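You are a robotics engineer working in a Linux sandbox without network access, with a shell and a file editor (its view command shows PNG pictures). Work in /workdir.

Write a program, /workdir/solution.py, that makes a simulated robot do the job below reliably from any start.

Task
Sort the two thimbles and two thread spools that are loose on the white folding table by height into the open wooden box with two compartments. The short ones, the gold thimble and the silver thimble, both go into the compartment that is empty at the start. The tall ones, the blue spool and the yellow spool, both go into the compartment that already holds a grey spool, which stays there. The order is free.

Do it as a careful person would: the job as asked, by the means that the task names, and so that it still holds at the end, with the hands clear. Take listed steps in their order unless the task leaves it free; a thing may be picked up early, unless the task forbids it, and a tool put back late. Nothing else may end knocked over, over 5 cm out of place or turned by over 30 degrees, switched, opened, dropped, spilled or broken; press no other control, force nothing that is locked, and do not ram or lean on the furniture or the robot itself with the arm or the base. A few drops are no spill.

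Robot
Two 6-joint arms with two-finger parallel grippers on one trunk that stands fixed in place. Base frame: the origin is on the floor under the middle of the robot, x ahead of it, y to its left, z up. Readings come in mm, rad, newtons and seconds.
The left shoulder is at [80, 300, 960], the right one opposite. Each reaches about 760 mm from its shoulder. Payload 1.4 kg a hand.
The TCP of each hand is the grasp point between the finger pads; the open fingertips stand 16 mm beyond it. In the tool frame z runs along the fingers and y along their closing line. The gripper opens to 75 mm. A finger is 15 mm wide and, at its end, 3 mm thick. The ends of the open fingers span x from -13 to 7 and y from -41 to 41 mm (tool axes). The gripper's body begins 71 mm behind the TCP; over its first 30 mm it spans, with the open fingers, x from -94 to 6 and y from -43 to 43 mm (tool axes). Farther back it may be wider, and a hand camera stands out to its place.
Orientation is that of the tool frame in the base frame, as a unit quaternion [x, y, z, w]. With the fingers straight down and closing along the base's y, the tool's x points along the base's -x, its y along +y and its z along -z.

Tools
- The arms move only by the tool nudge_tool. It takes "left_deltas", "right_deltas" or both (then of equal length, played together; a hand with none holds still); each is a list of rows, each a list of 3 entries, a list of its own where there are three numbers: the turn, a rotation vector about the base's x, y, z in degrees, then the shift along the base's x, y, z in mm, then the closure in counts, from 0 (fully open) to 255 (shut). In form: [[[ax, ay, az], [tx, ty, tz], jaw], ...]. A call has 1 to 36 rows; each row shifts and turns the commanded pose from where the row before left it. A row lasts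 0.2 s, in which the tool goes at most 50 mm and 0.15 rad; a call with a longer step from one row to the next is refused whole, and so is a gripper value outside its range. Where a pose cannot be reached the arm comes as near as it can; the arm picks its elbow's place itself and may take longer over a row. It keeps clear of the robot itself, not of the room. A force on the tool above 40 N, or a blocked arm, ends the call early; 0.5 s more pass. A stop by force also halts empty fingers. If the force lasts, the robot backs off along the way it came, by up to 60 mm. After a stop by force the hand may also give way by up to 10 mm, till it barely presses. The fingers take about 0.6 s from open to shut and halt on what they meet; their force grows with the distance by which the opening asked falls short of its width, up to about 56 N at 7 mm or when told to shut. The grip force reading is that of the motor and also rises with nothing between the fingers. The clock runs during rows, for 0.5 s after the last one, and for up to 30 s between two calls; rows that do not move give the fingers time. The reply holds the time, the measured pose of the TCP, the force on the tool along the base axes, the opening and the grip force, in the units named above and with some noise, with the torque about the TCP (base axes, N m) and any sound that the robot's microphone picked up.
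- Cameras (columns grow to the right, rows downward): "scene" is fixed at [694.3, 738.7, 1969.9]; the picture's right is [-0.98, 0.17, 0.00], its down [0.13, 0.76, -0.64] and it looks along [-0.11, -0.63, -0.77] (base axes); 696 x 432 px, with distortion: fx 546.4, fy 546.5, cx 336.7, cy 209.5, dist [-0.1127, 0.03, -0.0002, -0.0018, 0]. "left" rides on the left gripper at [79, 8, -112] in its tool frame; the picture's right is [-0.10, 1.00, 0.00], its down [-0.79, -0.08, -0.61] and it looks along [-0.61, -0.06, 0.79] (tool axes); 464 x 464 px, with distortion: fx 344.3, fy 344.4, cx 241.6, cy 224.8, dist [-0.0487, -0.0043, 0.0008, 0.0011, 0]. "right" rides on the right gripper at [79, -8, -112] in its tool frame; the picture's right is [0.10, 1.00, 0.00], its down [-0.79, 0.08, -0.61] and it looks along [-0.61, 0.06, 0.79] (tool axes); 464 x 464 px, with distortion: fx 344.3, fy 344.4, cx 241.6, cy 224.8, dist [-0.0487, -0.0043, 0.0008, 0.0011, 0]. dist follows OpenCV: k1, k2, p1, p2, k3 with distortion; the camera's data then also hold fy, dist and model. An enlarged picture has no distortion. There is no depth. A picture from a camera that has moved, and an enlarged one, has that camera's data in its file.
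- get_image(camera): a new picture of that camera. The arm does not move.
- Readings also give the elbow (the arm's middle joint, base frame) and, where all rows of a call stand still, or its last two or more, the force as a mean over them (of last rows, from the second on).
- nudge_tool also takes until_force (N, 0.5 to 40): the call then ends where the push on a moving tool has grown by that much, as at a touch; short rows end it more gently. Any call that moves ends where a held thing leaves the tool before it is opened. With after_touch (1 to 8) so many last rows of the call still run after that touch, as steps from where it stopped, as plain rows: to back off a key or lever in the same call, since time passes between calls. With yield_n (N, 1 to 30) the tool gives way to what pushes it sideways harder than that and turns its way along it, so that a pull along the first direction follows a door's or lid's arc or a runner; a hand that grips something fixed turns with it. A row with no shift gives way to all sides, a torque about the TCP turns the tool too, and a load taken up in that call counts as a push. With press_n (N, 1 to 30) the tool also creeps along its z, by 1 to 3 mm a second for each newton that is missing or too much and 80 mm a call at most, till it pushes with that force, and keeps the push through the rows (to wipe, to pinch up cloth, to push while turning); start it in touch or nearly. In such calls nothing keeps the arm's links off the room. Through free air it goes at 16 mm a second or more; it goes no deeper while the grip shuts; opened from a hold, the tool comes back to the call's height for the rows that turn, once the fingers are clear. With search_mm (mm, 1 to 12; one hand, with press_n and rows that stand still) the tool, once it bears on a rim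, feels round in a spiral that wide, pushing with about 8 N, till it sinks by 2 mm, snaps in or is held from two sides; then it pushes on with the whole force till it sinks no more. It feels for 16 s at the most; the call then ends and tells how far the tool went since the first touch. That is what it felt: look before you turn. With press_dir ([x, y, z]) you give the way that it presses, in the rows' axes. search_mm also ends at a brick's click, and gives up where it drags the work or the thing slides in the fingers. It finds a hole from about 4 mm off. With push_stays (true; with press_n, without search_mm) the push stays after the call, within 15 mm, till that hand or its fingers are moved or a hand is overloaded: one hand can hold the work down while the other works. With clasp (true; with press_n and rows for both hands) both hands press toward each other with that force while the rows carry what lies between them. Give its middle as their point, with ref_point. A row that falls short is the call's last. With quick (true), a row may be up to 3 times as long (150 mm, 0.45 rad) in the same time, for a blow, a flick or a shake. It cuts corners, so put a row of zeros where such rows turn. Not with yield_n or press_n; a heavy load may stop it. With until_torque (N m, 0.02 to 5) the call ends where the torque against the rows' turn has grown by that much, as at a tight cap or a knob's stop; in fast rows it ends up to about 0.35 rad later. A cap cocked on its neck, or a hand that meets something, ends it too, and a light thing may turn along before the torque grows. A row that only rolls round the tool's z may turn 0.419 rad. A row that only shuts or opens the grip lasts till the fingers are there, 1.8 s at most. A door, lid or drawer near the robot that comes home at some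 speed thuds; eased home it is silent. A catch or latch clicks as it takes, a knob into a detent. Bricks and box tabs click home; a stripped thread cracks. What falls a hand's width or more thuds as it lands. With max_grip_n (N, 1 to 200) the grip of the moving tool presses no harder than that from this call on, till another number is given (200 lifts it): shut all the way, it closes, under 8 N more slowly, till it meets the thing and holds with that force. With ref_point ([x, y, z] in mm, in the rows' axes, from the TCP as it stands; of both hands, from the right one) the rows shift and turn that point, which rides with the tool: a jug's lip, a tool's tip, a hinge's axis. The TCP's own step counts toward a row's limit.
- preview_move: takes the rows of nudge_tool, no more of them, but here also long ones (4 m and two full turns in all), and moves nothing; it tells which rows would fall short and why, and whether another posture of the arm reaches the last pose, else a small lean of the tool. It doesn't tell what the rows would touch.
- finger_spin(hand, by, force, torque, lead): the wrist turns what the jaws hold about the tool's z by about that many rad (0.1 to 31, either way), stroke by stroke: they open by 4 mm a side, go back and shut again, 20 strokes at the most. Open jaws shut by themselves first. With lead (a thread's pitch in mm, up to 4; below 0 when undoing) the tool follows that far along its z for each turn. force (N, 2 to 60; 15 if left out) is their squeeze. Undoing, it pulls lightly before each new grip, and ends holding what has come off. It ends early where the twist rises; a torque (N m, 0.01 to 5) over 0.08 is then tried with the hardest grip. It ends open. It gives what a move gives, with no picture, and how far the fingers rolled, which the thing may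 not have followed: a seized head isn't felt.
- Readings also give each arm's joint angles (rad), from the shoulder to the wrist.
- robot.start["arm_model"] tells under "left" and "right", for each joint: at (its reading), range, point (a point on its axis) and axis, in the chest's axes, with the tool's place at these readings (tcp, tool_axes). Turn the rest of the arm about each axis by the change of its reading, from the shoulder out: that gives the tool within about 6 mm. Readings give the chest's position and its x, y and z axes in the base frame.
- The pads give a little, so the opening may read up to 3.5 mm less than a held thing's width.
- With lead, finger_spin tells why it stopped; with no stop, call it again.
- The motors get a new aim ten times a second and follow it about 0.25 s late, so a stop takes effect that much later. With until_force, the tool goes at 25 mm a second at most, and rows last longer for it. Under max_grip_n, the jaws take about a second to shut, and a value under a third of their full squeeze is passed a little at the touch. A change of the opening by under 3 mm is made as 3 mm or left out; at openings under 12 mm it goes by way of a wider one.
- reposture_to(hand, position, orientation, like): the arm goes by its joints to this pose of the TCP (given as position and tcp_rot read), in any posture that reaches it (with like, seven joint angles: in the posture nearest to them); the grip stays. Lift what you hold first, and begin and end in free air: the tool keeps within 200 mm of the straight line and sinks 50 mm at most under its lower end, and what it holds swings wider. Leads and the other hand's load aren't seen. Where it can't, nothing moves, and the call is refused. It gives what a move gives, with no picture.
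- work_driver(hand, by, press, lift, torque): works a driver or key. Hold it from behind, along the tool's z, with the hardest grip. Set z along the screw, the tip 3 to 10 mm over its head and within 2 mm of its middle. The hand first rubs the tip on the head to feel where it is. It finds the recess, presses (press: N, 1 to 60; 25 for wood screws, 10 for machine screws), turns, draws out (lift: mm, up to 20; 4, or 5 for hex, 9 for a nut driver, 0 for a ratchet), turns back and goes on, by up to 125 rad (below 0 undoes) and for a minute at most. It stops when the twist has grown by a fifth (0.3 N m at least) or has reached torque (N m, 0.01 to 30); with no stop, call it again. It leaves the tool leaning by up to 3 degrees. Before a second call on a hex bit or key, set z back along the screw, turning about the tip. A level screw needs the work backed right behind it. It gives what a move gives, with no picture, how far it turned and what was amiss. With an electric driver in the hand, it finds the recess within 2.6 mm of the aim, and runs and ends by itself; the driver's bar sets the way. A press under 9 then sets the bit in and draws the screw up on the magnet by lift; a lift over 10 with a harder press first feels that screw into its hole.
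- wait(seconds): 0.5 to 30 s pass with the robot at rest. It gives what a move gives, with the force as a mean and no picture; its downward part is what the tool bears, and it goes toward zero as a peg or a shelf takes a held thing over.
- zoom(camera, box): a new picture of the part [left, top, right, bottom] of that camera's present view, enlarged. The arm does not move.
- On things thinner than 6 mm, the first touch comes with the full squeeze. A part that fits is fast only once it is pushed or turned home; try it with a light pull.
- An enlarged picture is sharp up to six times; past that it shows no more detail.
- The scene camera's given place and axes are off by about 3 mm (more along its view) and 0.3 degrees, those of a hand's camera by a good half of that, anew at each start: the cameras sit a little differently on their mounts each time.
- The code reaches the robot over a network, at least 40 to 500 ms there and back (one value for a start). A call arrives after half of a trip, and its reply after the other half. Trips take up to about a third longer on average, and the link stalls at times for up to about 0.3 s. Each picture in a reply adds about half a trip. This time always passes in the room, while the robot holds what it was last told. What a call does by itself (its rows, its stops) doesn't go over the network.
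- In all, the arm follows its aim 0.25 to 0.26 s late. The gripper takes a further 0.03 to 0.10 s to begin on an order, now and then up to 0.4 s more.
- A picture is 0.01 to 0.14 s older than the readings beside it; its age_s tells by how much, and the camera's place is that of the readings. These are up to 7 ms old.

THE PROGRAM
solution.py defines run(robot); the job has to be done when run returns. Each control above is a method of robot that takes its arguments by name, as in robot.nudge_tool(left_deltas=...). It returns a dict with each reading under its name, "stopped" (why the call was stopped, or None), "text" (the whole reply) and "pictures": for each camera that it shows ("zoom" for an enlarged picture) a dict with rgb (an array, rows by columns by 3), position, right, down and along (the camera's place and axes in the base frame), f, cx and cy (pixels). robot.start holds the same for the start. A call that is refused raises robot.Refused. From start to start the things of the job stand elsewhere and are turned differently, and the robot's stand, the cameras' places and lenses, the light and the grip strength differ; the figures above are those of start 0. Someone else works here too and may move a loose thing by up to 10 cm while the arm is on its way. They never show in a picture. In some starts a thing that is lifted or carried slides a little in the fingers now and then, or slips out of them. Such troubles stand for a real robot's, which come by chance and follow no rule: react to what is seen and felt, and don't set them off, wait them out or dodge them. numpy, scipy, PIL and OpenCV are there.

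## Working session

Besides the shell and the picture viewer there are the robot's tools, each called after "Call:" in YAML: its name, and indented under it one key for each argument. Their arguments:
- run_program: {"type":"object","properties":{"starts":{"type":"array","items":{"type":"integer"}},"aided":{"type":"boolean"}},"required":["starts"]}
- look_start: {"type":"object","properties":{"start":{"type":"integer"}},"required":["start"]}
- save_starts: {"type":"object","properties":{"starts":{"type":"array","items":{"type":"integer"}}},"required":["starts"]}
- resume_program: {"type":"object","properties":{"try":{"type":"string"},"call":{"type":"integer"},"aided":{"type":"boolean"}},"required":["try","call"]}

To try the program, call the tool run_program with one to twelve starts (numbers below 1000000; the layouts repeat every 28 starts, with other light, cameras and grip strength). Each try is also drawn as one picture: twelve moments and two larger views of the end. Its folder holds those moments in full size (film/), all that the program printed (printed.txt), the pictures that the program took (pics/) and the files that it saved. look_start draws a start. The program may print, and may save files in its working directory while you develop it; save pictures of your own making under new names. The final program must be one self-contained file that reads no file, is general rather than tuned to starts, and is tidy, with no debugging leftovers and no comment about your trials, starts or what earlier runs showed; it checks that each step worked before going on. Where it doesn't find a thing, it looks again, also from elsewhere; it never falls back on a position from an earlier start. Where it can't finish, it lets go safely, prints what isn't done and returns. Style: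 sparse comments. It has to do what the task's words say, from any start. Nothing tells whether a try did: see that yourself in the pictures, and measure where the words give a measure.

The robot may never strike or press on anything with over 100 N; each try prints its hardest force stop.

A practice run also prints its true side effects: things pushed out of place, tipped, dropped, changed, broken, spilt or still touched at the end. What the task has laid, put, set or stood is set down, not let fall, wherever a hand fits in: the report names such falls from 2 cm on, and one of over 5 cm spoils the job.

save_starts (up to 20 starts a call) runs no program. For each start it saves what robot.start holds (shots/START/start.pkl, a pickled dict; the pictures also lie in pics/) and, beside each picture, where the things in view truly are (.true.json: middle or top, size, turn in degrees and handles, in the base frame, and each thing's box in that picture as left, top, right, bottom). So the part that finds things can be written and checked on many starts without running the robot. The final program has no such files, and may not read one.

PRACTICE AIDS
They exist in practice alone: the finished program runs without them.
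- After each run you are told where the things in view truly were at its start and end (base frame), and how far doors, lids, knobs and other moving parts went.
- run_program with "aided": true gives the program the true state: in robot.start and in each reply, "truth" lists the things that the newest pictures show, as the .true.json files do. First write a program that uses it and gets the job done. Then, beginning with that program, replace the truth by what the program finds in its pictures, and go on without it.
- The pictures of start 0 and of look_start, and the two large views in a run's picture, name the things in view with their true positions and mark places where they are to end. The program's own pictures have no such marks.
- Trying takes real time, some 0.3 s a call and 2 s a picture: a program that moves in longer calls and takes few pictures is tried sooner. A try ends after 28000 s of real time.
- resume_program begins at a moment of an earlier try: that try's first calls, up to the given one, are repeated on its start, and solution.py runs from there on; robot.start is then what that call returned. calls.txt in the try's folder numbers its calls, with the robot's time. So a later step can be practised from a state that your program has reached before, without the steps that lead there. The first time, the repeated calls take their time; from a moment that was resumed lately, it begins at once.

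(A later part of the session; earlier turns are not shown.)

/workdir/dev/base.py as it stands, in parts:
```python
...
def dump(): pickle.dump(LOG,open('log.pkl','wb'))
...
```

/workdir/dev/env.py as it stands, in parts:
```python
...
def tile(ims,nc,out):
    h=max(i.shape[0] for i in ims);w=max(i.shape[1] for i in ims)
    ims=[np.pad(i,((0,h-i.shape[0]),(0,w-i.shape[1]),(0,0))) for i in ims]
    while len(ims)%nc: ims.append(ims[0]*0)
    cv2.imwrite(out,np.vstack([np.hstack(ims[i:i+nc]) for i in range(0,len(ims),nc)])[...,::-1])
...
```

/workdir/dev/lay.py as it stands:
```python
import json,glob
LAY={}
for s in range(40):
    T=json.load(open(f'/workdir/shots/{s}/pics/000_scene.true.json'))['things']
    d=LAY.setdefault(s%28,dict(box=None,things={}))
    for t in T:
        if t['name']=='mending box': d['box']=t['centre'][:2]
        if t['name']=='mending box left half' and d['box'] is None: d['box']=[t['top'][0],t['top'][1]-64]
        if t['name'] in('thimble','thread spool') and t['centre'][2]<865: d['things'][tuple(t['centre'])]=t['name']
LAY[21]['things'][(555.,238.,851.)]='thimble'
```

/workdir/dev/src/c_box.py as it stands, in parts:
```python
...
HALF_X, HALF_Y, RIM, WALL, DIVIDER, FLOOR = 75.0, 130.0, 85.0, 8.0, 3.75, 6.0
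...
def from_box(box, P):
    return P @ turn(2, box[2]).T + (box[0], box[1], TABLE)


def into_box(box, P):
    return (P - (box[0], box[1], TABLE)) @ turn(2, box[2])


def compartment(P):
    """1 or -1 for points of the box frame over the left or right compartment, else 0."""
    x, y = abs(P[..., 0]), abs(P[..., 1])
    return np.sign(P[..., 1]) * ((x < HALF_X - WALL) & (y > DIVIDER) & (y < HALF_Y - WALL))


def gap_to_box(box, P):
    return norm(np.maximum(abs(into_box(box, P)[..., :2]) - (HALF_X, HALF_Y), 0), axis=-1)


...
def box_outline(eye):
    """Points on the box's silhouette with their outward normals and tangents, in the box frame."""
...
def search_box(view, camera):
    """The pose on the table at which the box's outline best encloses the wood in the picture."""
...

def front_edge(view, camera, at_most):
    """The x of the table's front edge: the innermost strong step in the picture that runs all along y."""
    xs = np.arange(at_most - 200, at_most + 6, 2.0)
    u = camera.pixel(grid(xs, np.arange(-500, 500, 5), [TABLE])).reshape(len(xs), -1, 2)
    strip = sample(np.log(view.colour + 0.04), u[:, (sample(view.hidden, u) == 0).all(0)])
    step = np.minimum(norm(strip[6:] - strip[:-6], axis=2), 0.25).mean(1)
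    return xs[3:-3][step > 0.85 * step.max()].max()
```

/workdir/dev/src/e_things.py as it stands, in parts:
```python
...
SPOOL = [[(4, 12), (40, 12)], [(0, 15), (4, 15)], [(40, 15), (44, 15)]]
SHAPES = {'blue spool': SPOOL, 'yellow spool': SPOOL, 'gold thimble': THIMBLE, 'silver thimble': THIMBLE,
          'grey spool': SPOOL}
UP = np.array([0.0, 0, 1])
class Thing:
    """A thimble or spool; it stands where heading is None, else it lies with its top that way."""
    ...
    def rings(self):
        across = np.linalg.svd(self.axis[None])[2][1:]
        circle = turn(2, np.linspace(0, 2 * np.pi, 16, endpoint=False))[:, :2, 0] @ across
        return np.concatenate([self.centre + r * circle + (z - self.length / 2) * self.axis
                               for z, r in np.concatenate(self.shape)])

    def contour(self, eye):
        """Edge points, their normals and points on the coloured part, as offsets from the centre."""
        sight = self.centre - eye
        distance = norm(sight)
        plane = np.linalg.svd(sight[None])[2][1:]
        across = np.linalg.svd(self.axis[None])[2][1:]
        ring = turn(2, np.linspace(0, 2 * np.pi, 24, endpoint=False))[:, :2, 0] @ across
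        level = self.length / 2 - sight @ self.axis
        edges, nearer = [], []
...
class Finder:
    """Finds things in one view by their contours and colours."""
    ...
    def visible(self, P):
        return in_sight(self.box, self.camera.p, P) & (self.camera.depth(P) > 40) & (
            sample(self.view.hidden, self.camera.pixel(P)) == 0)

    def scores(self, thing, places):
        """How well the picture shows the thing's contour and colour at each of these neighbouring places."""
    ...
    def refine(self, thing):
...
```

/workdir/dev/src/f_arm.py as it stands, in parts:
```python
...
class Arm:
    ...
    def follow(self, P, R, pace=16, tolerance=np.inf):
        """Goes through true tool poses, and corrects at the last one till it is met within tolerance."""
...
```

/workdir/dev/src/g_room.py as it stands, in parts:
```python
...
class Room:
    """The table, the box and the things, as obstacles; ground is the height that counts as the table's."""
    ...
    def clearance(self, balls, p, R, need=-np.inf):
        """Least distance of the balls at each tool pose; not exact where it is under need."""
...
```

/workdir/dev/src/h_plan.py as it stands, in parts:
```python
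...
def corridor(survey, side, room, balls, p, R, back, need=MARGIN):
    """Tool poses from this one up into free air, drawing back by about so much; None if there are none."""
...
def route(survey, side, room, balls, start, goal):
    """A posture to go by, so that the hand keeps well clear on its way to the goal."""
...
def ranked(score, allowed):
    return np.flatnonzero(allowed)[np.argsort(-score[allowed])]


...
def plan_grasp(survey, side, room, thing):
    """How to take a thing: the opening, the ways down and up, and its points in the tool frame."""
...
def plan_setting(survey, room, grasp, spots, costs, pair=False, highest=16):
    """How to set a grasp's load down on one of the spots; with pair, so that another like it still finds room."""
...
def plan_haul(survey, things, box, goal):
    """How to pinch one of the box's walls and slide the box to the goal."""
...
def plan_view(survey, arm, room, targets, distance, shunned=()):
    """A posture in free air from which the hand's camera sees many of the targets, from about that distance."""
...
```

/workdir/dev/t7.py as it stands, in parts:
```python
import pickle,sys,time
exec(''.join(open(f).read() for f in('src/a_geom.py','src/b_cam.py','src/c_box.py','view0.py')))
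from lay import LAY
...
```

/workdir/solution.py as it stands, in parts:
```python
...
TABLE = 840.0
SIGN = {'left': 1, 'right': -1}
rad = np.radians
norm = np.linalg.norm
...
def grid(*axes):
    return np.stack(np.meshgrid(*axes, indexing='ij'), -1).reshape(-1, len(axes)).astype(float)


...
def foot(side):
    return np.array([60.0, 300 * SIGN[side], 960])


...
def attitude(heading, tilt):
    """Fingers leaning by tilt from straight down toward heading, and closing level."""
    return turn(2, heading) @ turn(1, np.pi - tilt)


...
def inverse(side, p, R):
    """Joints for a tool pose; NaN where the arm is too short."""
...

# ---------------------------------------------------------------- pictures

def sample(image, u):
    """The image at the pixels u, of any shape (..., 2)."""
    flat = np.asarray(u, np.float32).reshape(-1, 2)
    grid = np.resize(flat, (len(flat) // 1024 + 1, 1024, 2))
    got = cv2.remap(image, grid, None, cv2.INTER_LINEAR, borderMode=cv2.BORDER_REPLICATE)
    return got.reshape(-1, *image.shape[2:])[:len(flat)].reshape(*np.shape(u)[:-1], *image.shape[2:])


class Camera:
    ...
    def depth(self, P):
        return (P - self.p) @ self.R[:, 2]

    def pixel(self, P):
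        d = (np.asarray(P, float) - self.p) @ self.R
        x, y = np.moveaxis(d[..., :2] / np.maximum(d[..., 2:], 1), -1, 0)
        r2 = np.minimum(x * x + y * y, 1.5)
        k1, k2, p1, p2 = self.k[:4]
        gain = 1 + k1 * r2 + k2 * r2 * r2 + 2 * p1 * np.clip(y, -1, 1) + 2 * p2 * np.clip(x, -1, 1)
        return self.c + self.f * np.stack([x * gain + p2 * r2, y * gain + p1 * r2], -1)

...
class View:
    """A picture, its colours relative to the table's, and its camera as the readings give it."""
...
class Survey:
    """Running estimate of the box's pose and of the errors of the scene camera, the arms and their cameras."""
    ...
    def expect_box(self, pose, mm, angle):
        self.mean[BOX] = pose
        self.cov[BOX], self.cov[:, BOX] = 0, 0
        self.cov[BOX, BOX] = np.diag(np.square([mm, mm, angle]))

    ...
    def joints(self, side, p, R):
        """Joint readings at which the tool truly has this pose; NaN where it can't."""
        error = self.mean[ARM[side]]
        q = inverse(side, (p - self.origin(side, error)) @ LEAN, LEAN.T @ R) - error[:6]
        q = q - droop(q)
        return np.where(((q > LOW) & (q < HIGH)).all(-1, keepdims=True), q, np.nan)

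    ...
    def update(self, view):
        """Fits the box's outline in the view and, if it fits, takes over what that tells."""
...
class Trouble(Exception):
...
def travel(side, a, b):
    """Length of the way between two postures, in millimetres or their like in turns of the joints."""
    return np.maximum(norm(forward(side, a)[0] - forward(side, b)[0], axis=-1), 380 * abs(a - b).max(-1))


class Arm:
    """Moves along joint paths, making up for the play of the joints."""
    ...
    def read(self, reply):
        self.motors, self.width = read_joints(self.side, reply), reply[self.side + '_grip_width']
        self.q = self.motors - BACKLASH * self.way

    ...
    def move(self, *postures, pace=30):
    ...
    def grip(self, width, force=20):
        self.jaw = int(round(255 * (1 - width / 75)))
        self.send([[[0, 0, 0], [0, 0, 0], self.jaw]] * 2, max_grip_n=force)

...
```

```bash
cd /workdir/dev; python - <<'E'
s=open('src/c_box.py').read()
s=s[:s.index('\n\ndef front_edge')]
open('src/c_box.py','w').write(s)
E
cat > src/i_watch.py <<'E'


# ---------------------------------------------------------------- keeping track of the things

GREY, LOOSE = 'grey spool', ('blue spool', 'yellow spool', 'gold thimble', 'silver thimble')
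FOUND = 0.45


class Watch:
    """All sightings of the things, each with the weight of the pictures that bear it out."""

    def __init__(self, survey):
        self.survey, self.sightings, self.tumbled = survey, [], set()

    def best(self, name):
        return max((thing for thing in self.sightings if thing.name == name), key=lambda thing: thing.weight, default=None)

    def forget(self, name):
        self.sightings = [thing for thing in self.sightings if thing.name != name]

    def half(self, thing):
        return compartment(into_box(self.survey.box, thing.place))

    def on_table(self, P):
        return (gap_to_box(self.survey.box, P) > 4) & (P[:, 0] > 420) & (P[:, 0] < 900) & (abs(P[:, 1]) < 560)

    def in_box(self, P):
        return compartment(into_box(self.survey.box, P)) != 0

    def hits(self, finder, names):
        """What the view shows; of matches that cover each other in the picture, only the best."""
        hits, kept = [], []
        for name in names:
            inside = name == GREY or name in self.tumbled
            for allowed, ground in [(self.on_table, TABLE)] * (name != GREY) + [(self.in_box, TABLE + FLOOR)] * inside:
                for lying in (False, True)[:1 + (name in self.tumbled)]:
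                    hits += [hit for hit in finder.find(name, allowed, ground, lying) if hit.score > FOUND]
        for hit in sorted(hits, key=lambda hit: -hit.score - 0.3 * (hit.shape is SPOOL)):
            if not any(other.covers(finder.camera.p, hit.centre) for other in kept):
                kept.append(hit)
        return kept

    def observe(self, view, names):
        camera = self.survey.camera(view)
        finder = Finder(view, camera, self.survey.box)
        hits, missed = self.hits(finder, names), [thing for thing in self.sightings if thing.name in names]
        for hit in hits:
            sight = hit.centre - camera.p
            across = min(1 + 0.004 * norm(sight), 3.5)
            along = min(across * norm(sight) / max(-sight[2], 1), 1 + 0.025 * norm(sight))
            ahead = sight[:2] / norm(sight[:2])
            hit.cov = across ** 2 * np.eye(2) + max(along ** 2 - across ** 2, 0) * np.outer(ahead, ahead)
            hit.weight = hit.score - 0.3
            for thing in missed:
                shift, spread = (hit.place - thing.place)[:2], thing.cov + hit.cov + np.eye(2)
                if thing.name == hit.name and shift @ np.linalg.solve(spread, shift) < 16:
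                    gain = (thing.cov + np.eye(2)) @ np.linalg.inv(spread)
                    thing.place[:2] += gain @ shift
                    thing.cov, thing.heading = gain @ hit.cov, hit.heading
                    thing.weight += hit.weight
                    missed.remove(thing)
                    break
            else:
                hit.place[2] = TABLE + FLOOR * abs(self.half(hit))
                self.sightings.append(hit)
        for thing in missed:
            plain = finder.visible(thing.rings()).mean() > 0.9 and not any(
                hit.name != thing.name and hit.covers(camera.p, thing.centre) and hit.shape is SPOOL and
                camera.depth(hit.centre) < camera.depth(thing.centre) for hit in hits)
            if plain and thing.name != GREY and camera.depth(thing.centre) < 280:
                self.sightings.remove(thing)
            elif plain:
                thing.weight /= 2
E
cat > src/j_job.py <<'E'


# ---------------------------------------------------------------- the job

class Job:
    def __init__(self, robot):
        self.robot, self.survey = robot, Survey(robot.start)
        self.arms = {side: Arm(robot, self.survey, side) for side in SIGN}
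        self.watch = Watch(self.survey)
        self.stowed = {}
        self.held = self.home = self.goal = self.lost_at = None

    @property
    def box(self):
        return self.survey.box

    @property
    def todo(self):
        return [name for name in LOOSE if name not in self.stowed]

    def half(self, name):
        return self.tall_half if SHAPES[name] is SPOOL else -self.tall_half

    def things(self, box=None, but=None):
        """All that stands about, with the box's contents where they are if it has this pose."""
        box = self.box if box is None else box
        inside = [Thing(name, from_box(box, place)) for name, place in self.stowed.items()]
        return inside + [thing for thing in self.watch.sightings if thing is not but]

    def room(self, box=None, but=None):
        return Room(self.box if box is None else box, self.things(box, but))

    # ------------------------------------------------------------ getting about

    def hand(self, arm):
        return hand(arm.side, arm.width, self.held.load if self.held and self.held.side == arm.side else ())

    def rise(self, arm):
        """Brings the hand up into free air, unless it is there."""
        balls, (p, R) = self.hand(arm), arm.pose
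        if Room(self.box, [], AIR).clearance(balls, p[None], R[None]) < 6:
            ways = (corridor(self.survey, arm.side, Room(self.box, []), balls, p, R, 20, need) for need in (2, 0, -20))
            way = next(filter(None, ways), None)
            if way is None:
                raise Trouble(f'the {arm.side} hand has no way up')
            arm.follow(way[0][1:], way[1][1:])

    def go(self, arm, posture):
        if np.isnan(posture).any():
            raise Trouble(f'the {arm.side} arm is too short')
        if travel(arm.side, arm.q, posture) > 15:
            self.rise(arm)
            room = Room(self.box, [], AIR)
            arm.move(route(self.survey, arm.side, room, self.hand(arm)[::2], arm.q, posture), posture)

    def rest(self, but=None):
        for arm in self.arms.values():
            if arm is not but:
                self.go(arm, inverse(arm.side, np.array([250, 330 * SIGN[arm.side], 945]), attitude(0, 0)))

    def approach(self, arm, way):
        self.rest(but=arm)
        self.go(arm, self.survey.joints(arm.side, way[0][-1], way[1][-1], -0.03))

    # ------------------------------------------------------------ looking

    def scene(self, points=None):
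        if points is None:
            return View(self.robot.get_image(camera='scene')['pictures']['scene'])
        picture = self.robot.start['pictures']['scene']
        u, size = Camera(picture).pixel(points), np.array(picture['rgb'].shape[1::-1]) - 1
        half = size * np.clip(((np.ptp(u, axis=0) + 16) / size).max(), 1 / 6, 1) / 2
        middle = np.clip((u.min(0) + u.max(0)) / 2, half, size - half)
        window = np.r_[middle - half, middle + half].astype(int).tolist()
        return View(self.robot.zoom(camera='scene', box=window)['pictures']['zoom'])

    def box_corners(self):
        return from_box(self.box, grid((-HALF_X, HALF_X), (-HALF_Y, HALF_Y), (0, RIM)))

    def look(self, arm):
        view = arm.look()
        fits = self.survey.update(view)
        self.watch.observe(view, [name for name in self.todo if not (self.held and self.held.thing.name == name)])
        return fits

    def face(self, arm, targets, distance, shunned=()):
        posture = plan_view(self.survey, arm, Room(self.box, [], AIR), targets, distance, shunned)
        if posture is None:
            raise Trouble(f'the {arm.side} camera has no place to look from')
        self.rest(but=arm)
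        self.go(arm, posture)

    def find_box(self):
        for arm in (None, None, *self.arms.values()):
            if arm:
                self.go(arm, inverse(arm.side, np.array([360, 240 * SIGN[arm.side], 1060]),
                                     attitude(-0.4 * SIGN[arm.side], rad(25))))
            view = arm.look() if arm else self.scene()
            score, pose = search_box(view, self.survey.camera(view))
            if score > 0.5:
                self.survey.expect_box(pose, 30 if arm else 12, 0.06)
                if self.survey.update(view):
                    return
            self.rest()
        raise Trouble('the box was not found')

    def calibrate(self, arm):
        eyes, fits = [], 0
        while fits < 2:
            if len(eyes) == 6:
                raise Trouble(f"the {arm.side} camera's pictures don't match the box")
            targets = np.r_[self.box_corners(), from_box(self.box, grid((-160, 90), (-130, 130), (0, 200)))]
            self.face(arm, targets, 400 - 40 * fits, eyes)
            view = arm.look()
            eyes.append(view.camera.p)
            if self.survey.update(view):
                fits += 1
                self.watch.observe(view, LOOSE)

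    def scan(self):
        """Looks the table over with the scene camera."""
        self.rest()
        for y in (-200, 70, 340):
            view = self.scene(grid((460, 830), (y - 155, y + 155), [TABLE + 15]))
            self.survey.update(view)
            self.watch.observe(view, self.todo)

    def search(self, name):
        """Yields after each further look for a thing."""
        self.rest()
        view = self.scene(self.box_corners())
        self.survey.update(view)
        self.watch.observe(view, [name, *self.todo])
        yield
        floors = [from_box(self.box, grid((-45, 0, 45), half * np.array([25, 65, 105]), [20])) for half in (1, -1)]
        patches = [grid((x - 70, x, x + 70), (y - 90, y, y + 90), [TABLE + 10])
                   for x, y in grid((560, 720), (-260, -60, 140, 340))]
        areas = floors if name == GREY else floors + [patch[gap_to_box(self.box, patch) > 10] for patch in patches]
        areas, eyes = [area for area in areas if len(area) > 2], []
        if name != GREY:
            self.scan()
            yield
        if self.lost_at is not None:
            areas.sort(key=lambda area: norm(area.mean(0) - self.lost_at))
        for area in 2 * areas:
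            arm = self.arms['left' if area[:, 1].mean() > self.box[1] - 20 else 'right']
            self.face(arm, area, 270, eyes)
            view = arm.look()
            eyes.append(view.camera.p)
            self.survey.update(view)
            self.watch.observe(view, {name, *self.todo})
            yield

    def find(self, name):
        looks = self.search(name)
        while not self.watch.best(name):
            if next(looks, 'no more') == 'no more':
                return None
            if name != GREY:
                self.watch.tumbled.add(name)
        return self.watch.best(name)

    def get_to_know(self):
        self.find_box()
        for arm in self.arms.values():
            self.calibrate(arm)
        self.scan()
        grey = self.find(GREY)
        if grey is None:
            raise Trouble('the grey spool was not found')
        self.tall_half = self.watch.half(grey)
        self.stow(grey)
        self.nearest = min([self.box[0] - HALF_X] + [thing.place[0] for thing in map(self.watch.best, LOOSE) if thing])

    def stow(self, thing):
        self.stowed[thing.name] = into_box(self.box, thing.place)
        self.watch.forget(thing.name)

    # ------------------------------------------------------------ taking and setting down

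    def grasps(self, thing, box=None):
        found = (plan_grasp(self.survey, side, self.room(box, thing), thing) for side in SIGN)
        return sorted(filter(None, found), key=lambda grasp: norm(thing.place - foot(grasp.side)))

    def stowing(self, grasp, box=None, highest=16):
        name, room = grasp.thing.name, self.room(box, grasp.thing)
        spots = from_box(room.box, grid(np.arange(-54, 37, 6), self.half(name) * np.arange(18, 109, 6), [FLOOR]))
        costs = np.zeros(len(spots))
        for other, place in self.stowed.items():
            costs += np.maximum((46 if other == GREY else 0) - norm(spots - from_box(room.box, place), axis=1), 0) / 2
        pair = sum(SHAPES[other] is SHAPES[name] for other in self.todo) > 1
        return plan_setting(self.survey, room, grasp, spots, costs, pair, highest)

    def gap_to_haul(self, P, goal):
        return np.min([gap_to_box(stage, P) for stage in np.linspace(self.box, goal, 8)], 0)

    def parking(self, grasp):
        """A place on the table that is out of the box's way and easy to take a thing from."""
        spots = grid(np.arange(self.nearest + 5, 720, 15), np.arange(-400, 450, 15), [TABLE])
        gap = self.gap_to_haul(spots, self.box if self.goal is None else self.goal)
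        reach = norm((spots - foot(grasp.side))[:, :2], axis=1)
        apart = np.min([norm(spots - thing.place, axis=1) for thing in self.things()], 0)
        free = (gap > 40) & (apart > 55) & (reach > 400) & (reach < 640)
        around = spots[:, None] + grid((-22, 0, 22), (-22, 0, 22), [0])
        colour = np.log(sample(self.table.colour, self.survey.camera(self.table).pixel(around)) + 0.04)
        costs = 30 * np.minimum(np.ptp(colour, axis=2) + np.maximum(-0.3 - colour.mean(2), 0), 0.5).mean(1)
        costs += norm(spots - grasp.thing.place, axis=1) / 60 + np.maximum(70 - np.minimum(gap, apart - 20), 0) / 12
        costs += np.maximum(self.nearest + 40 - spots[:, 0], 0) / 12
        best = ranked(-costs, free)[:60]
        return plan_setting(self.survey, self.room(), grasp, spots[best], costs[best], highest=1)

    def holds(self, arm, load):
        girth = np.ptp(load[:, 1])
        return 0.45 * girth < arm.width < girth + 4

    def take(self, grasp):
        arm, thing = self.arms[grasp.side], grasp.thing
        planned = thing.place.copy()
        P, R = grasp.down

        def follow_thing(limit):
            self.look(arm)
            self.lost_at = thing.place
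            if thing not in self.watch.sightings or norm(thing.place - planned) > limit:
                raise Trouble(f'the {thing.name} is not where it was')
            if self.room(but=thing).clearance(hand(arm.side, grasp.width), P + thing.place - planned, R).min() < 1:
                raise Trouble(f'the way to the {thing.name} is not free')
            return P + thing.place - planned

        self.approach(arm, grasp.down)
        arm.grip(grasp.width)
        arm.follow(follow_thing(15)[:3:-1], R[:3:-1], tolerance=4)
        arm.follow(follow_thing(15)[4::-1], R[4::-1], pace=10, tolerance=2.2)
        aim = follow_thing(20)[:1]
        if norm(aim - arm.pose[0]) > 3.5:
            arm.follow(aim, R[:1], tolerance=2.2)
        arm.grip(0)
        self.watch.forget(thing.name)
        if not self.holds(arm, grasp.load):
            self.watch.tumbled.add(thing.name)
            arm.grip(grasp.width)
            raise Trouble(f'the {thing.name} was missed')
        p, turned = arm.pose
        grasp.load = (thing.rings() - p) @ turned
        grasp.load[:, 1] -= grasp.load[:, 1].mean()
        self.held = grasp
        arm.follow(grasp.up[0][1:] + thing.place - planned, grasp.up[1][1:])

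    def unload(self):
        """Sets the held thing down in its compartment or, if that is out of reach, on the table."""
        grasp, name = self.held, self.held.thing.name
        arm = self.arms[grasp.side]
        setting = self.stowing(grasp, highest=16) or self.parking(grasp)
        if setting is None:
            raise Trouble(f'there is no place for the {name}')
        self.approach(arm, setting.way)
        P, R = setting.way
        inside = setting.spot[2] > TABLE
        if inside:
            if not self.look(arm) and not self.survey.update(self.scene(self.box_corners())):
                self.rest()
                self.find_box()
            shift = from_box(self.box, into_box(setting.box, setting.spot)) - setting.spot
            if norm(shift) > 8:
                return
            P, setting.spot = P + shift, setting.spot + shift
        arm.follow(P[:7:-1], R[:7:-1], tolerance=3)
        arm.follow(P[7:1:-1], R[7:1:-1], pace=12, tolerance=3)
        arm.follow(P[1::-1], R[1::-1], pace=8)
        if not self.holds(arm, grasp.load):
            raise Trouble(f'the {name} slipped out')
        arm.grip(setting.width)
        self.held, thing = None, Thing(name, setting.spot, grasp.thing.heading)
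        if inside:
            self.stow(thing)
        else:
            thing.cov, thing.weight = 16 * np.eye(2), 0.5
            self.watch.sightings.append(thing)
        arm.follow(P[1:], R[1:])

    # ------------------------------------------------------------ drawing the box near and putting it back

    def choose_goal(self, things):
        """The pose of the box at which all can be set down in it that costs the least shifting and clearing."""
        grasps = [found[0] for found in map(self.grasps, things) if found]
        goals = self.box + grid(np.arange(-200, 1, 10), np.arange(-160, 81, 10), [0])
        costs = norm(goals - self.box, axis=1) + [70 * len(self.in_the_way(things, goal)) for goal in goals]
        near = goals[:, 0] - HALF_X > self.nearest - 45
        for grasp in grasps:
            wall = goals[:, :2] + (WALL - HALF_X, HALF_Y / 2 * self.half(grasp.thing.name))
            near &= norm(wall - foot(grasp.side)[:2], axis=1) < (590 if grasp.thing.shape is SPOOL else 575)
        kinds = {(grasp.side, grasp.thing.shape is SPOOL): grasp for grasp in grasps}.values()
        for goal in goals[ranked(-costs, near & (costs > 15))][:80]:
            if all(self.stowing(grasp, goal + (6, 0, 0), 11) for grasp in kinds):
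                if plan_haul(self.survey, [], self.box, goal):
                    return goal
        raise Trouble('the box can not be brought within reach')

    def in_the_way(self, things, goal):
        return [thing for thing in things if not self.watch.half(thing) and
                self.gap_to_haul(thing.place, goal) < min(thing.spread + 14, gap_to_box(self.box, thing.place) - 1)]

    def haul(self, goal):
        plan = plan_haul(self.survey, self.watch.sightings, self.box, goal)
        if plan is None:
            raise Trouble('there is no way to slide the box')
        arm, before = self.arms[plan.side], self.box
        self.approach(arm, plan.down)
        arm.grip(PINCH_WIDTH)
        self.look(arm)
        shift = np.r_[(self.box - before)[:2], 0]
        if norm(shift) > 10 or self.in_the_way(self.watch.sightings, goal):
            raise Trouble('things have changed around the box')
        arm.follow(plan.down[0][::-1] + shift, plan.down[1][::-1], pace=12, tolerance=3)
        before, start, bias = self.box, arm.pose[0], arm.bias
        try:
            arm.grip(0, force=45)
            if not 3 < arm.width < 12:
                raise Trouble("the box's wall was missed")
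            arm.follow(plan.along[0][1:] + shift, plan.along[1][1:], pace=6, tolerance=5)
        finally:
            self.survey.expect_box(before + np.r_[(arm.pose[0] - start)[:2], 0], 10, 0.1)
            arm.bias = bias
            arm.move(arm.q)
            arm.grip(PINCH_WIDTH)
        arm.follow(plan.up[0][1:] + arm.pose[0] - plan.up[0][0], plan.up[1][1:])
        self.rest()
        if not self.survey.update(self.scene(self.box_corners())):
            self.find_box()

    def draw_near(self, things):
        if self.goal is None:
            self.goal, self.table = self.choose_goal(things), self.scene()
        blocking = self.in_the_way(things, self.goal)
        blocking += [thing for thing in things if not self.grasps(thing, self.goal)]
        if not plan_haul(self.survey, self.watch.sightings, self.box, self.goal):
            blocking += [thing for thing in things if thing.place[0] < self.box[0] - HALF_X]
        for thing in blocking:
            for grasp in self.grasps(thing):
                return self.take(grasp)
        self.home = self.box if self.home is None else self.home
        self.haul(self.goal)
        self.goal = None

    def box_astray(self):
        return self.home is not None and (norm((self.box - self.home)[:2]) > 14 or abs(self.box[2] - self.home[2]) > 0.12)

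    # ------------------------------------------------------------ the whole

    def step(self):
        if self.held:
            return self.unload()
        things = sorted(filter(None, map(self.find, self.todo)), key=lambda thing: (thing.shape is SPOOL, thing.place[0]))
        if not things:
            raise Trouble('nothing more was found')
        for thing in things:
            if self.watch.half(thing) == self.half(thing.name):
                return self.stow(thing)
        for thing in things:
            for grasp in self.grasps(thing):
                if self.stowing(grasp):
                    return self.take(grasp)
        self.draw_near(things)

    def recover(self):
        if self.held and not self.holds(self.arms[self.held.side], self.held.load):
            self.lost_at = self.arms[self.held.side].pose[0]
            self.watch.tumbled.add(self.held.thing.name)
            self.held = None
        for arm in self.arms.values():
            self.rise(arm)
            if arm.width < 20 and not self.held:
                arm.grip(60)

    def persist(self, action, needed, patience):
        for _ in range(60):
            if not needed() or patience == 0:
                return
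            try:
                action()
            except (Trouble, self.robot.Refused) as trouble:
                print('Trouble:', trouble)
                patience -= 1
                self.recover()

    def work(self):
        self.get_to_know()
        self.persist(self.step, lambda: self.todo, 14)
        self.persist(lambda: self.haul(self.home), self.box_astray, 4)
        self.rest()


def run(robot):
    job = Job(robot)
    try:
        job.work()
    except (Trouble, robot.Refused) as trouble:
        print('Giving up:', trouble)
    for name in job.todo:
        print(f'Not done: the {name} is not in its compartment.')
    if job.box_astray():
        print('Not done: the box is not back in its place.')
E
python - <<'E'
s=open('src/e_things.py').read()
s=s.replace('''    def contour(self, eye):''','''    def covers(self, eye, point):
        """Whether the line of sight to the point passes through the thing."""
        sight = (point - eye) / norm(point - eye)
        spine = self.centre + np.outer(np.linspace(-0.5, 0.5, 7) * self.length, self.axis) - eye
        return norm(np.cross(spine, sight), axis=1).min() < self.radius

    def contour(self, eye):''')
open('src/e_things.py','w').write(s)
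E
cat > dbg.py <<'E'


# ---- dev only
import pickle, time, traceback
_LOG=open('log.txt','w');_V=[];_T0=time.time()
np.set_printoptions(precision=1,suppress=True,linewidth=220)
def _p(*a): print(*a,file=_LOG,flush=True)
def _wrap(cls,name,before=None,after=None):
    f=getattr(cls,name)
    def g(self,*a,**k):
        if before: before(self,*a,**k)
        r=f(self,*a,**k)
        if after: after(self,r,*a,**k)
        return r
    setattr(cls,name,g)
def _t(t): return '%s%s%s %.2f'%(t.name[:4],t.place[:2].round().astype(int),'' if t.heading is None else 'L%d'%np.degrees(t.heading),t.score)
_N=[0,0.]
class _R:
    def __init__(s,r): s._r=r;s.start=r.start;s.Refused=r.Refused
    def __getattr__(s,n):
        f=getattr(s._r,n)
        def g(**k):
            r=f(**k);_N[0]+=1;_N[1]=r.get('t',_N[1])
            if r.get('stopped'): _p('   STOP',n,r['stopped'])
            return r
        return g
def _vi(self,r,picture,arm=None):
    self.n=_N[0];self.rgb=picture['rgb'];self.pic=picture
    self.arm=arm and dict(side=arm.side,q=arm.q,motors=arm.motors,width=arm.width)
_wrap(View,'__init__',after=_vi)
def _ub(self,v): self.last=None;v.before=(self.mean.copy(),self.cov.copy())
def _ua(self,r,v):
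    _p('  #%d fit'%v.n,v.side,r,'-' if self.last is None else '%d/%d z%d'%self.last[:3],'box',self.box*(1,1,57.3))
    _V.append(dict(n=v.n,pic=v.pic,arm=v.arm,before=v.before,mean=self.mean.copy(),ok=r,home=self.home))
_wrap(Survey,'update',_ub,_ua)
_wrap(Watch,'hits',after=lambda s,r,f,n:_p('  #%d hits'%f.view.n,*[_t(t)+',' for t in r]))
def _say(n): return lambda s,*a,**k:_p('#%d t%.0f (%.0f)'%(_N[0],_N[1],time.time()-_T0),n,*[('%s %s tilt%.0f w%d'%(x.side,_t(x.thing),np.degrees(x.tilt),x.width) if hasattr(x,'thing') else _t(x) if isinstance(x,Thing) else x if isinstance(x,(str,np.ndarray)) else '') for x in a])
for n in('take','unload','haul','scan','search','recover','stow','find_box'): _wrap(Job,n,_say(n))
_wrap(Job,'choose_goal',after=lambda s,r,*a:_p('  goal',r))
def _st(s,r,g,*a,**k):
    if s.held: _p('  setting',r and ('fall',r.fall,into_box(s.box,r.spot),r.spot,'tilt %.0f'%np.degrees(np.arccos(-r.way[1][0][2,2]))))
_wrap(Job,'stowing',after=_st);_wrap(Job,'parking',after=_st)
_wrap(Arm,'grip',after=lambda s,r,w,**k:_p('  #%d grip %d -> %.1f at'%(_N[0],w,s.width),s.pose[0]))
_wrap(Arm,'follow',after=lambda s,r,P,R,**k:_p('  #%d follow err'%_N[0],s.pose[0]-P[-1]) if 'tolerance' in k or k.get('pace')==8 else None)
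_wrap(Trouble,'__init__',before=lambda s,*a:_p('  TROUBLE',*a))
_run=run
def run(robot):
    try: _run(_R(robot))
    except Exception: traceback.print_exc(file=_LOG);print(traceback.format_exc()[-500:])
    finally: _LOG.close();pickle.dump(_V,open('views.pkl','wb'))
E
cat > mk.sh <<'E'
cd /workdir/dev; cat src/*.py dbg.py > ../solution.py; python -m py_compile ../solution.py
E
sh mk.sh
```

```text
(no output)
```

Call:
run_program:
  starts: [19]

```text
start 19: the program ran to its end; ended at 299 s after 138 calls; force stops 0; side effects: none; picture: runs/011_start19/film.png
truly, at the start (base frame, mm): thimble middle [534.0, 212.0, 851.0], turned -68.0 degrees; mending box left half top [642.0, 64.0, 846.0], turned 90.0 degrees; thread spool middle [510.0, -184.0, 862.0], turned 41.0 degrees; thimble middle [516.0, 74.0, 851.0], turned -108.0 degrees; thread spool middle [577.0, -212.0, 862.0], turned -151.0 degrees; bandanna middle [635.0, 392.0, 841.0], its own corners [[743.0, 297.0, 841.0], [732.0, 494.0, 841.0], [534.0, 483.0, 841.0], [545.0, 286.0, 841.0]], 100% lying open; pillow slip middle [717.0, -420.0, 841.0], its own corners [[901.0, -559.0, 841.0], [903.0, -296.0, 841.0], [541.0, -287.0, 841.0], [538.0, -550.0, 843.0]], 100% lying open; folding table clothespin drawer middle [685.0, 450.0, 734.0], slid to 0.0 (shut 0.0, open 320.0); thread spool middle [675.0, -41.0, 868.0], turned -93.0 degrees; mending box middle [642.0, 0.0, 882.0], turned -90.0 degrees; folding table odd sock drawer middle [685.0, -550.0, 734.0], slid to 0.0 (shut 0.0, open 320.0); folding table mending drawer middle [685.0, -50.0, 734.0], slid to 0.0 (shut 0.0, open 320.0); mending box left lid middle [727.0, 66.0, 1002.0], turned to 94.0 degrees (shut 0.0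, open 94.0); mending box right lid middle [727.0, -66.0, 1002.0], turned to 94.0 degrees (shut 0.0, open 94.0)
truly, at the end (base frame, mm): thimble middle [631.0, 63.0, 857.0], turned -56.0 degrees; mending box left half top [642.0, 64.0, 846.0], turned 90.0 degrees; thread spool middle [661.0, -82.0, 868.0], turned 32.0 degrees; thimble middle [652.0, 61.0, 857.0], turned -107.0 degrees; thread spool middle [616.0, -66.0, 868.0], turned -158.0 degrees; bandanna middle [635.0, 392.0, 841.0], its own corners [[743.0, 297.0, 841.0], [732.0, 494.0, 841.0], [534.0, 483.0, 841.0], [545.0, 286.0, 841.0]], 100% lying open
truly, parts that move: folding table clothespin drawer slides from 0 (shut) to 320 (open) mm: 0 at the start, 0 to 0 on the way, 0 at the end; folding table odd sock drawer slides from 0 (shut) to 320 (open) mm: 0 at the start, 0 to 0 on the way, 0 at the end; folding table mending drawer slides from 0 (shut) to 320 (open) mm: 0 at the start, 0 to 0 on the way, 0 at the end; mending box left lid turns from 0 (shut) to 94 (open) degrees: 94 at the start, 94 to 94 on the way, 94 at the end; mending box right lid turns from 0 (shut) to 94 (open) degrees: 94 at the start, 94 to 94 on the way, 94 at the end
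Trouble: the blue spool is not where it was
Trouble: the blue spool is not where it was
Trouble: the blue spool is not where it was
```

```bash
cd /workdir; cat runs/011_start19/log.txt | cut -c1-170
```

```text
#0 t0 (0) find_box
  #1 fit None True 134/176 z0 box [638.2  -2.4   0.1]
  #6 fit left True 114/144 z2 box [641.5  -1.7   0.1]
  #6 hits gold[535 211] 0.92, yell[ 574 -210] 0.59, blue[ 511 -186] 0.59, silv[516  73] 0.76,
  #8 fit left True 99/119 z1 box [641.1  -1.4   0.1]
  #8 hits gold[534 211] 0.93, silv[516  73] 0.72,
  #11 fit right True 118/128 z2 box [640.8  -0.7   0.1]
  #11 hits blue[ 507 -185] 0.58, silv[515  73] 0.62, gold[530 206] 0.55,
  #13 fit right True 110/133 z2 box [640.1  -1.   -0. ]
  #13 hits yell[ 574 -213] 0.57, blue[ 508 -185] 0.56,
#13 t29 (50) scan
  #15 fit None True 94/115 z4 box [640.1  -0.8   0. ]
  #15 hits blue[ 508 -184] 0.78, yell[ 575 -212] 0.61,
  #16 fit None True 88/99 z0 box [640.   -0.7   0. ]
  #16 hits gold[532 210] 0.94, silv[514  72] 0.79,
  #17 fit None True 152/176 z0 box [640.   -0.7   0. ]
  #17 hits blue[ 508 -186] 0.71, gold[532 210] 0.92, yell[ 575 -214] 0.56, silv[514  72] 0.71,
#17 t35 (66) search grey spool
  #18 fit None True 123/146 z0 box [640.   -0.6   0. ]
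  #18 hits blue[ 508 -185] 0.71, silv[514  72] 0.82,
  #20 fit left False - box [640.   -0.6   0. ]
  #20 hits
  #23 fit right True 94/106 z4 box [640.9  -1.1   0.2]
  #23 hits grey[674 -42] 0.68, gold[532 212] 0.92,
#23 t58 (103) stow grey[674 -42] 0.68
#23 t58 (103) search blue spool
#23 t58 (103) search yellow spool
#23 t58 (103) search gold thimble
#23 t58 (103) search silver thimble
#23 t58 (104) take left silv[514  73] 0.76 tilt40 w45
  #26 grip 45 -> 45.1 at [454.6 101.3 924.2]
  #27 fit left True 64/79 z4 box [641.3  -1.6   0.2]
  #27 hits blue[ 510 -185] 0.68, yell[ 575 -211] 0.63, silv[514  75] 0.74,
  #28 follow err [-0.6  0.8 -2.3]
  #29 fit left True 50/68 z0 box [641.5  -1.6   0.2]
  #29 hits yell[ 575 -210] 0.73, silv[514  76] 0.68,
  #30 follow err [ 0.2 -0.7 -0.3]
  #31 fit left True 44/60 z0 box [641.4  -1.5   0.2]
  #31 hits yell[ 574 -208] 0.73, silv[ 591 -293] 0.53, silv[519  71] 0.52,
  #32 grip 0 -> 16.3 at [510.9  75.8 861.6]
#33 t87 (153) unload
  setting ('fall', np.float64(1.0), array([18., 60.,  6.]), array([659.2,  58.5, 846. ]), 'tilt 40')
  #35 fit left False - box [641.4  -1.5   0.2]
  #35 hits
  #36 fit None True 93/146 z0 box [641.4  -1.5   0.2]
  #39 follow err [0.4 1.1 0.1]
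  #40 follow err [ 0.4 -0.2 -1.9]
  #41 follow err [-0.6 -1.   5. ]
  #42 grip 26 -> 26.4 at [654.4  58.6 874.5]
#42 t102 (190) stow silv[659  59] 0.00
#43 t105 (196) search blue spool
#43 t105 (196) search yellow spool
#43 t105 (196) search gold thimble
#43 t105 (197) take left gold[533 211] 0.92 tilt40 w44
  #45 grip 44 -> 44.4 at [468.8 221.7 933.3]
  #46 fit left True 76/76 z5 box [641.3  -1.1   0.2]
  #46 hits gold[533 212] 0.96,
  #48 follow err [-0.1  0.5  0. ]
  #49 fit left True 35/35 z0 box [641.3  -1.1   0.2]
  #49 hits gold[533 211] 0.96,
  #50 follow err [-1.3 -0.6 -1. ]
  #51 fit left False - box [641.3  -1.1   0.2]
  #51 hits gold[532 211] 0.92,
  #52 grip 0 -> 16.6 at [527.9 210.2 861.1]
#53 t126 (233) unload
  setting ('fall', np.float64(1.0), array([-6., 60.,  6.]), array([635.1,  58.9, 846. ]), 'tilt 36')
  #55 fit left True 45/48 z1 box [641.5  -1.3   0.2]
  #55 hits
  #56 follow err [-1.3  1.4 -0.7]
  #58 follow err [ 0.1 -1.7  0. ]
  #59 follow err [-0.5 -0.9  5.5]
  #60 grip 26 -> 26.4 at [631.6  56.9 875.4]
#60 t140 (268) stow gold[635  59] 0.00
#61 t143 (274) search blue spool
#61 t143 (274) search yellow spool
#61 t143 (275) take right blue[ 509 -185] 0.59 tilt40 w56
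  #64 grip 56 -> 55.4 at [ 445.4 -199.   946.2]
  #65 fit right True 80/83 z2 box [641.2  -1.2   0.1]
  #65 hits blue[ 507 -184] 0.68, yell[ 573 -212] 0.48,
  #67 follow err [-0.  -0.1  2.1]
  #68 fit right True 53/66 z1 box [641.2  -1.1   0.1]
  #68 hits blue[ 515 -182] 0.52,
  #69 follow err [-1.4 -0.2 -0.8]
  #70 fit right True 29/49 z0 box [641.1  -1.    0.1]
  #70 hits
  TROUBLE the blue spool is not where it was
#70 t163 (310) recover
#71 t166 (315) search blue spool
  #73 fit None True 124/146 z0 box [641.1  -1.    0.1]
  #73 hits blue[ 510 -185] 0.70,
#73 t170 (322) search yellow spool
#73 t170 (323) take right blue[ 510 -185] 0.70 tilt40 w56
  #75 grip 56 -> 55.4 at [ 444.5 -203.9  946.8]
  #76 fit right True 75/81 z0 box [641.   -1.    0.1]
  #76 hits blue[ 508 -185] 0.70, yell[ 574 -213] 0.52,
  #77 follow err [-1.9  2.3 -2.3]
  #78 fit right True 52/67 z0 box [640.9  -1.    0.1]
  #78 hits blue[ 513 -183] 0.56,
  #82 follow err [2.5 1.1 2. ]
  #83 fit right True 29/50 z0 box [640.9  -1.    0.1]
  #83 hits
  TROUBLE the blue spool is not where it was
#83 t186 (352) recover
#84 t190 (357) search blue spool
  #86 fit None True 126/146 z0 box [640.9  -1.    0.1]
  #86 hits blue[ 509 -185] 0.70,
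#86 t194 (364) search yellow spool
#86 t194 (365) take right blue[ 509 -185] 0.70 tilt40 w56
  #88 grip 56 -> 55.4 at [ 443.6 -204.3  945.8]
  #89 fit right True 74/82 z0 box [640.9  -1.    0.1]
  #89 hits blue[ 508 -185] 0.69, yell[ 574 -213] 0.55,
  #91 follow err [1.1 0.9 0.8]
  #92 fit right True 51/66 z0 box [640.8  -1.    0.1]
  #92 hits
  TROUBLE the blue spool is not where it was
#92 t205 (386) recover
#93 t209 (392) search blue spool
  #95 fit None True 124/146 z0 box [640.8  -1.    0.1]
  #95 hits blue[ 509 -186] 0.69,
#95 t212 (399) search yellow spool
#95 t212 (400) take right blue[ 509 -186] 0.69 tilt40 w56
  #97 grip 56 -> 55.4 at [ 445.6 -202.   947.1]
  #98 fit right True 78/83 z0 box [640.8  -1.    0.1]
  #98 hits blue[ 508 -185] 0.70, yell[ 572 -213] 0.51,
  #100 follow err [-0.3  2.   1.3]
  #101 fit right True 54/68 z1 box [640.7  -1.1   0.1]
  #101 hits blue[ 516 -183] 0.50,
  #105 follow err [ 0.7 -0.   1.5]
  #106 fit right True 28/49 z0 box [640.7  -1.1   0.1]
  #106 hits blue[ 508 -184] 0.69,
  #107 grip 0 -> 29.5 at [ 506.3 -186.4  882.4]
#108 t238 (446) unload
  setting ('fall', np.float64(1.0), array([ 12., -78.,   6.]), array([652.9, -79. , 846. ]), 'tilt 52')
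  #110 fit right False - box [640.7  -1.1   0.1]
  #110 hits
  #111 fit None True 115/146 z0 box [640.7  -1.1   0.1]
  #112 follow err [-0.2  0.1  2.1]
  #113 follow err [0.3 1.1 2.1]
  #114 follow err [ 0.7 -1.1  0.1]
  #115 grip 37 -> 37.7 at [643.9 -78.7 886.2]
#115 t251 (477) stow blue[653 -79] 0.00
#116 t254 (483) search yellow spool
#116 t254 (484) take right yell[ 575 -213] 0.59 tilt40 w56
  #118 grip 56 -> 55.7 at [ 511.  -223.2  953.7]
  #119 fit right True 52/53 z2 box [640.8  -0.9   0.1]
  #119 hits yell[ 573 -212] 0.57,
  #121 follow err [ 0.1  0.5 -1.1]
  #122 fit right False - box [640.8  -0.9   0.1]
  #122 hits yell[ 574 -212] 0.58,
  #123 follow err [-1.3  0.7  0. ]
  #124 fit right False - box [640.8  -0.9   0.1]
  #124 hits yell[ 575 -212] 0.66,
  #125 grip 0 -> 30.0 at [ 568.7 -211.9  881.9]
#126 t274 (520) unload
  setting ('fall', np.float64(1.0), array([-24., -66.,   6.]), array([616.9, -67. , 846. ]), 'tilt 36')
  #128 fit right False - box [640.8  -0.9   0.1]
  #128 hits
  #129 fit None True 120/146 z0 box [640.8  -0.9   0.1]
  #130 follow err [0.  0.3 1.5]
  #134 follow err [-1.9 -1.5 -4. ]
  #135 follow err [-2.9  0.2 -0.3]
  #136 grip 37 -> 37.9 at [610.3 -66.8 888.8]
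#136 t290 (560) stow yell[617 -67] 0.00
```

View /workdir/runs/011_start19/film.png

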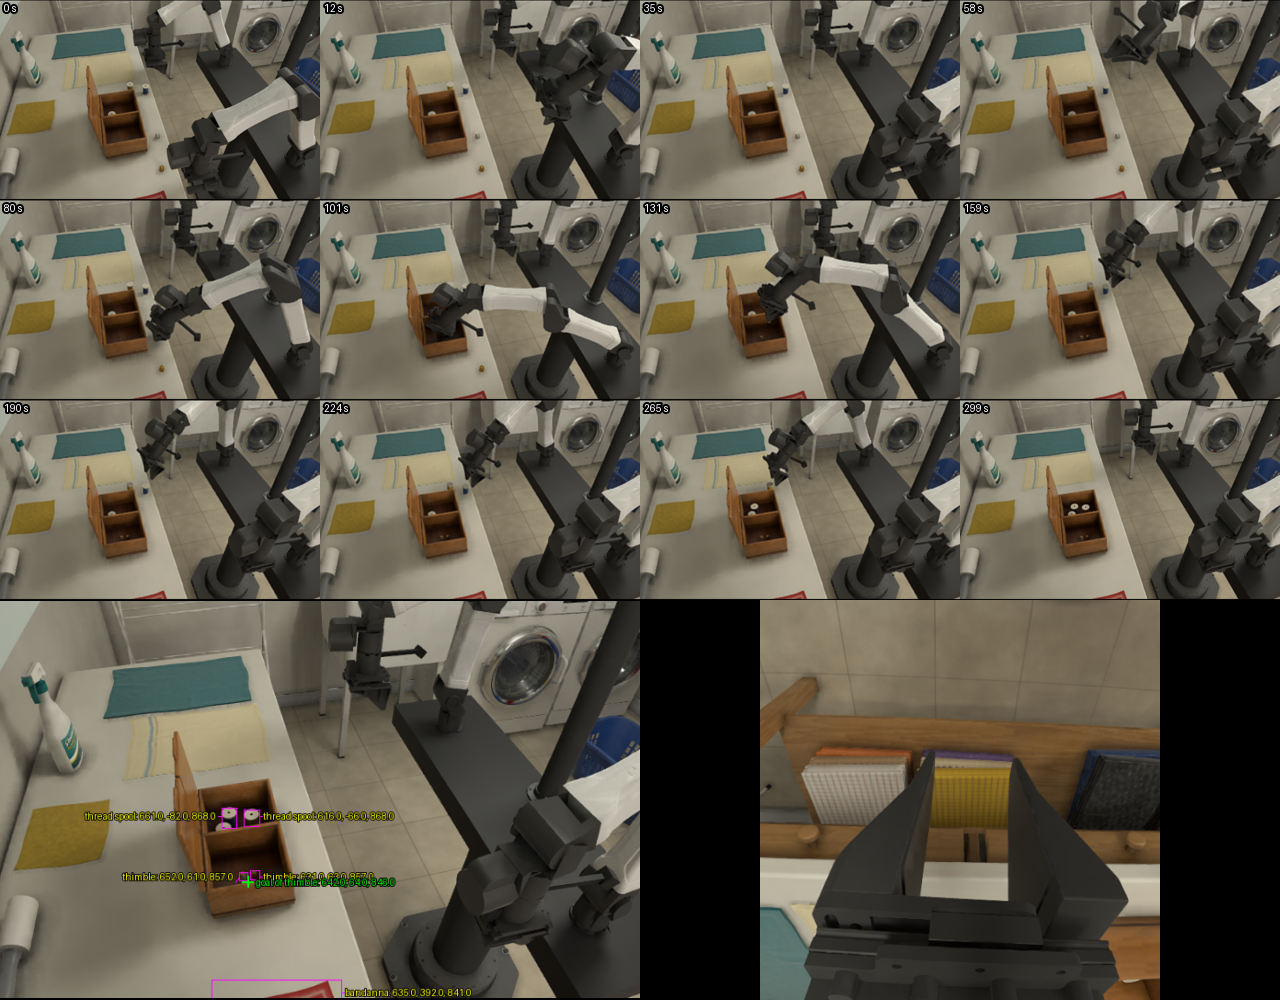

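```bash
cd /workdir/dev; cat >> env.py <<'E'
def views(run):
    return {d['n']:d for d in pickle.load(open(glob.glob(f'/workdir/runs/{run}*/views.pkl')[0],'rb'))}
def load(d,before=False):
    S=Survey.__new__(Survey);S.home=d['home'];S.mean=(d['before'][0] if before else d['mean']).copy();S.cov=d['before'][1].copy();S.random=np.random.default_rng(0)
    v=View(d['pic'],d['arm'] and types.SimpleNamespace(**d['arm']));v.rgb=d['pic']['rgb']
    return S,v
def overlay(S,v,things=(),text='',outline=True):
    im=v.rgb.copy();c=S.camera(v)
    if outline:
        P=from_box(S.box,box_outline(into_box(S.box,c.p))[0]);P=P[c.depth(P)>30]
        for p in c.pixel(P): cv2.circle(im,tuple(np.int32(np.round(p))),1,(0,255,0),-1)
    for t in things:
        for p in c.pixel(t.centre+t.contour(c.p)[0]): cv2.circle(im,tuple(np.int32(np.round(p))),0,(255,0,0),-1)
    cv2.putText(im,text,(2,14),0,.5,(255,0,255));return im
E
cat > t22.py <<'E'
exec(open('env.py').read())
V=views('011_start19');ims=[]
for n,t in((68,Thing('blue spool',(509,-185,TABLE))),(70,Thing('blue spool',(509,-185,TABLE))),(31,Thing('silver thimble',(515,73,TABLE))),(35,None),(110,None),(18,Thing('grey spool',(674,-42,846)))):
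    S,v=load(V[n]);F=Finder(v,S.camera(v),S.box)
    if t: r=F.refine(t);print(n,F.scores(t,t.place[None]),r.place,r.score)
    ims.append(overlay(S,v,[t] if t else [],str(n))[:,-560:])
tile(ims,3,'m0.png')
E
python t22.py
```

```text
68 [0.48] [ 508.48 -184.27  841.4 ] 0.6601646379499179
70 [0.46] [ 508.08 -184.35  841.23] 0.6794152770809071
31 [0.41] [519.66  70.38 837.38] 0.515577246968214
18 [0.] [673.16 -43.11 846.18] 0.0
```

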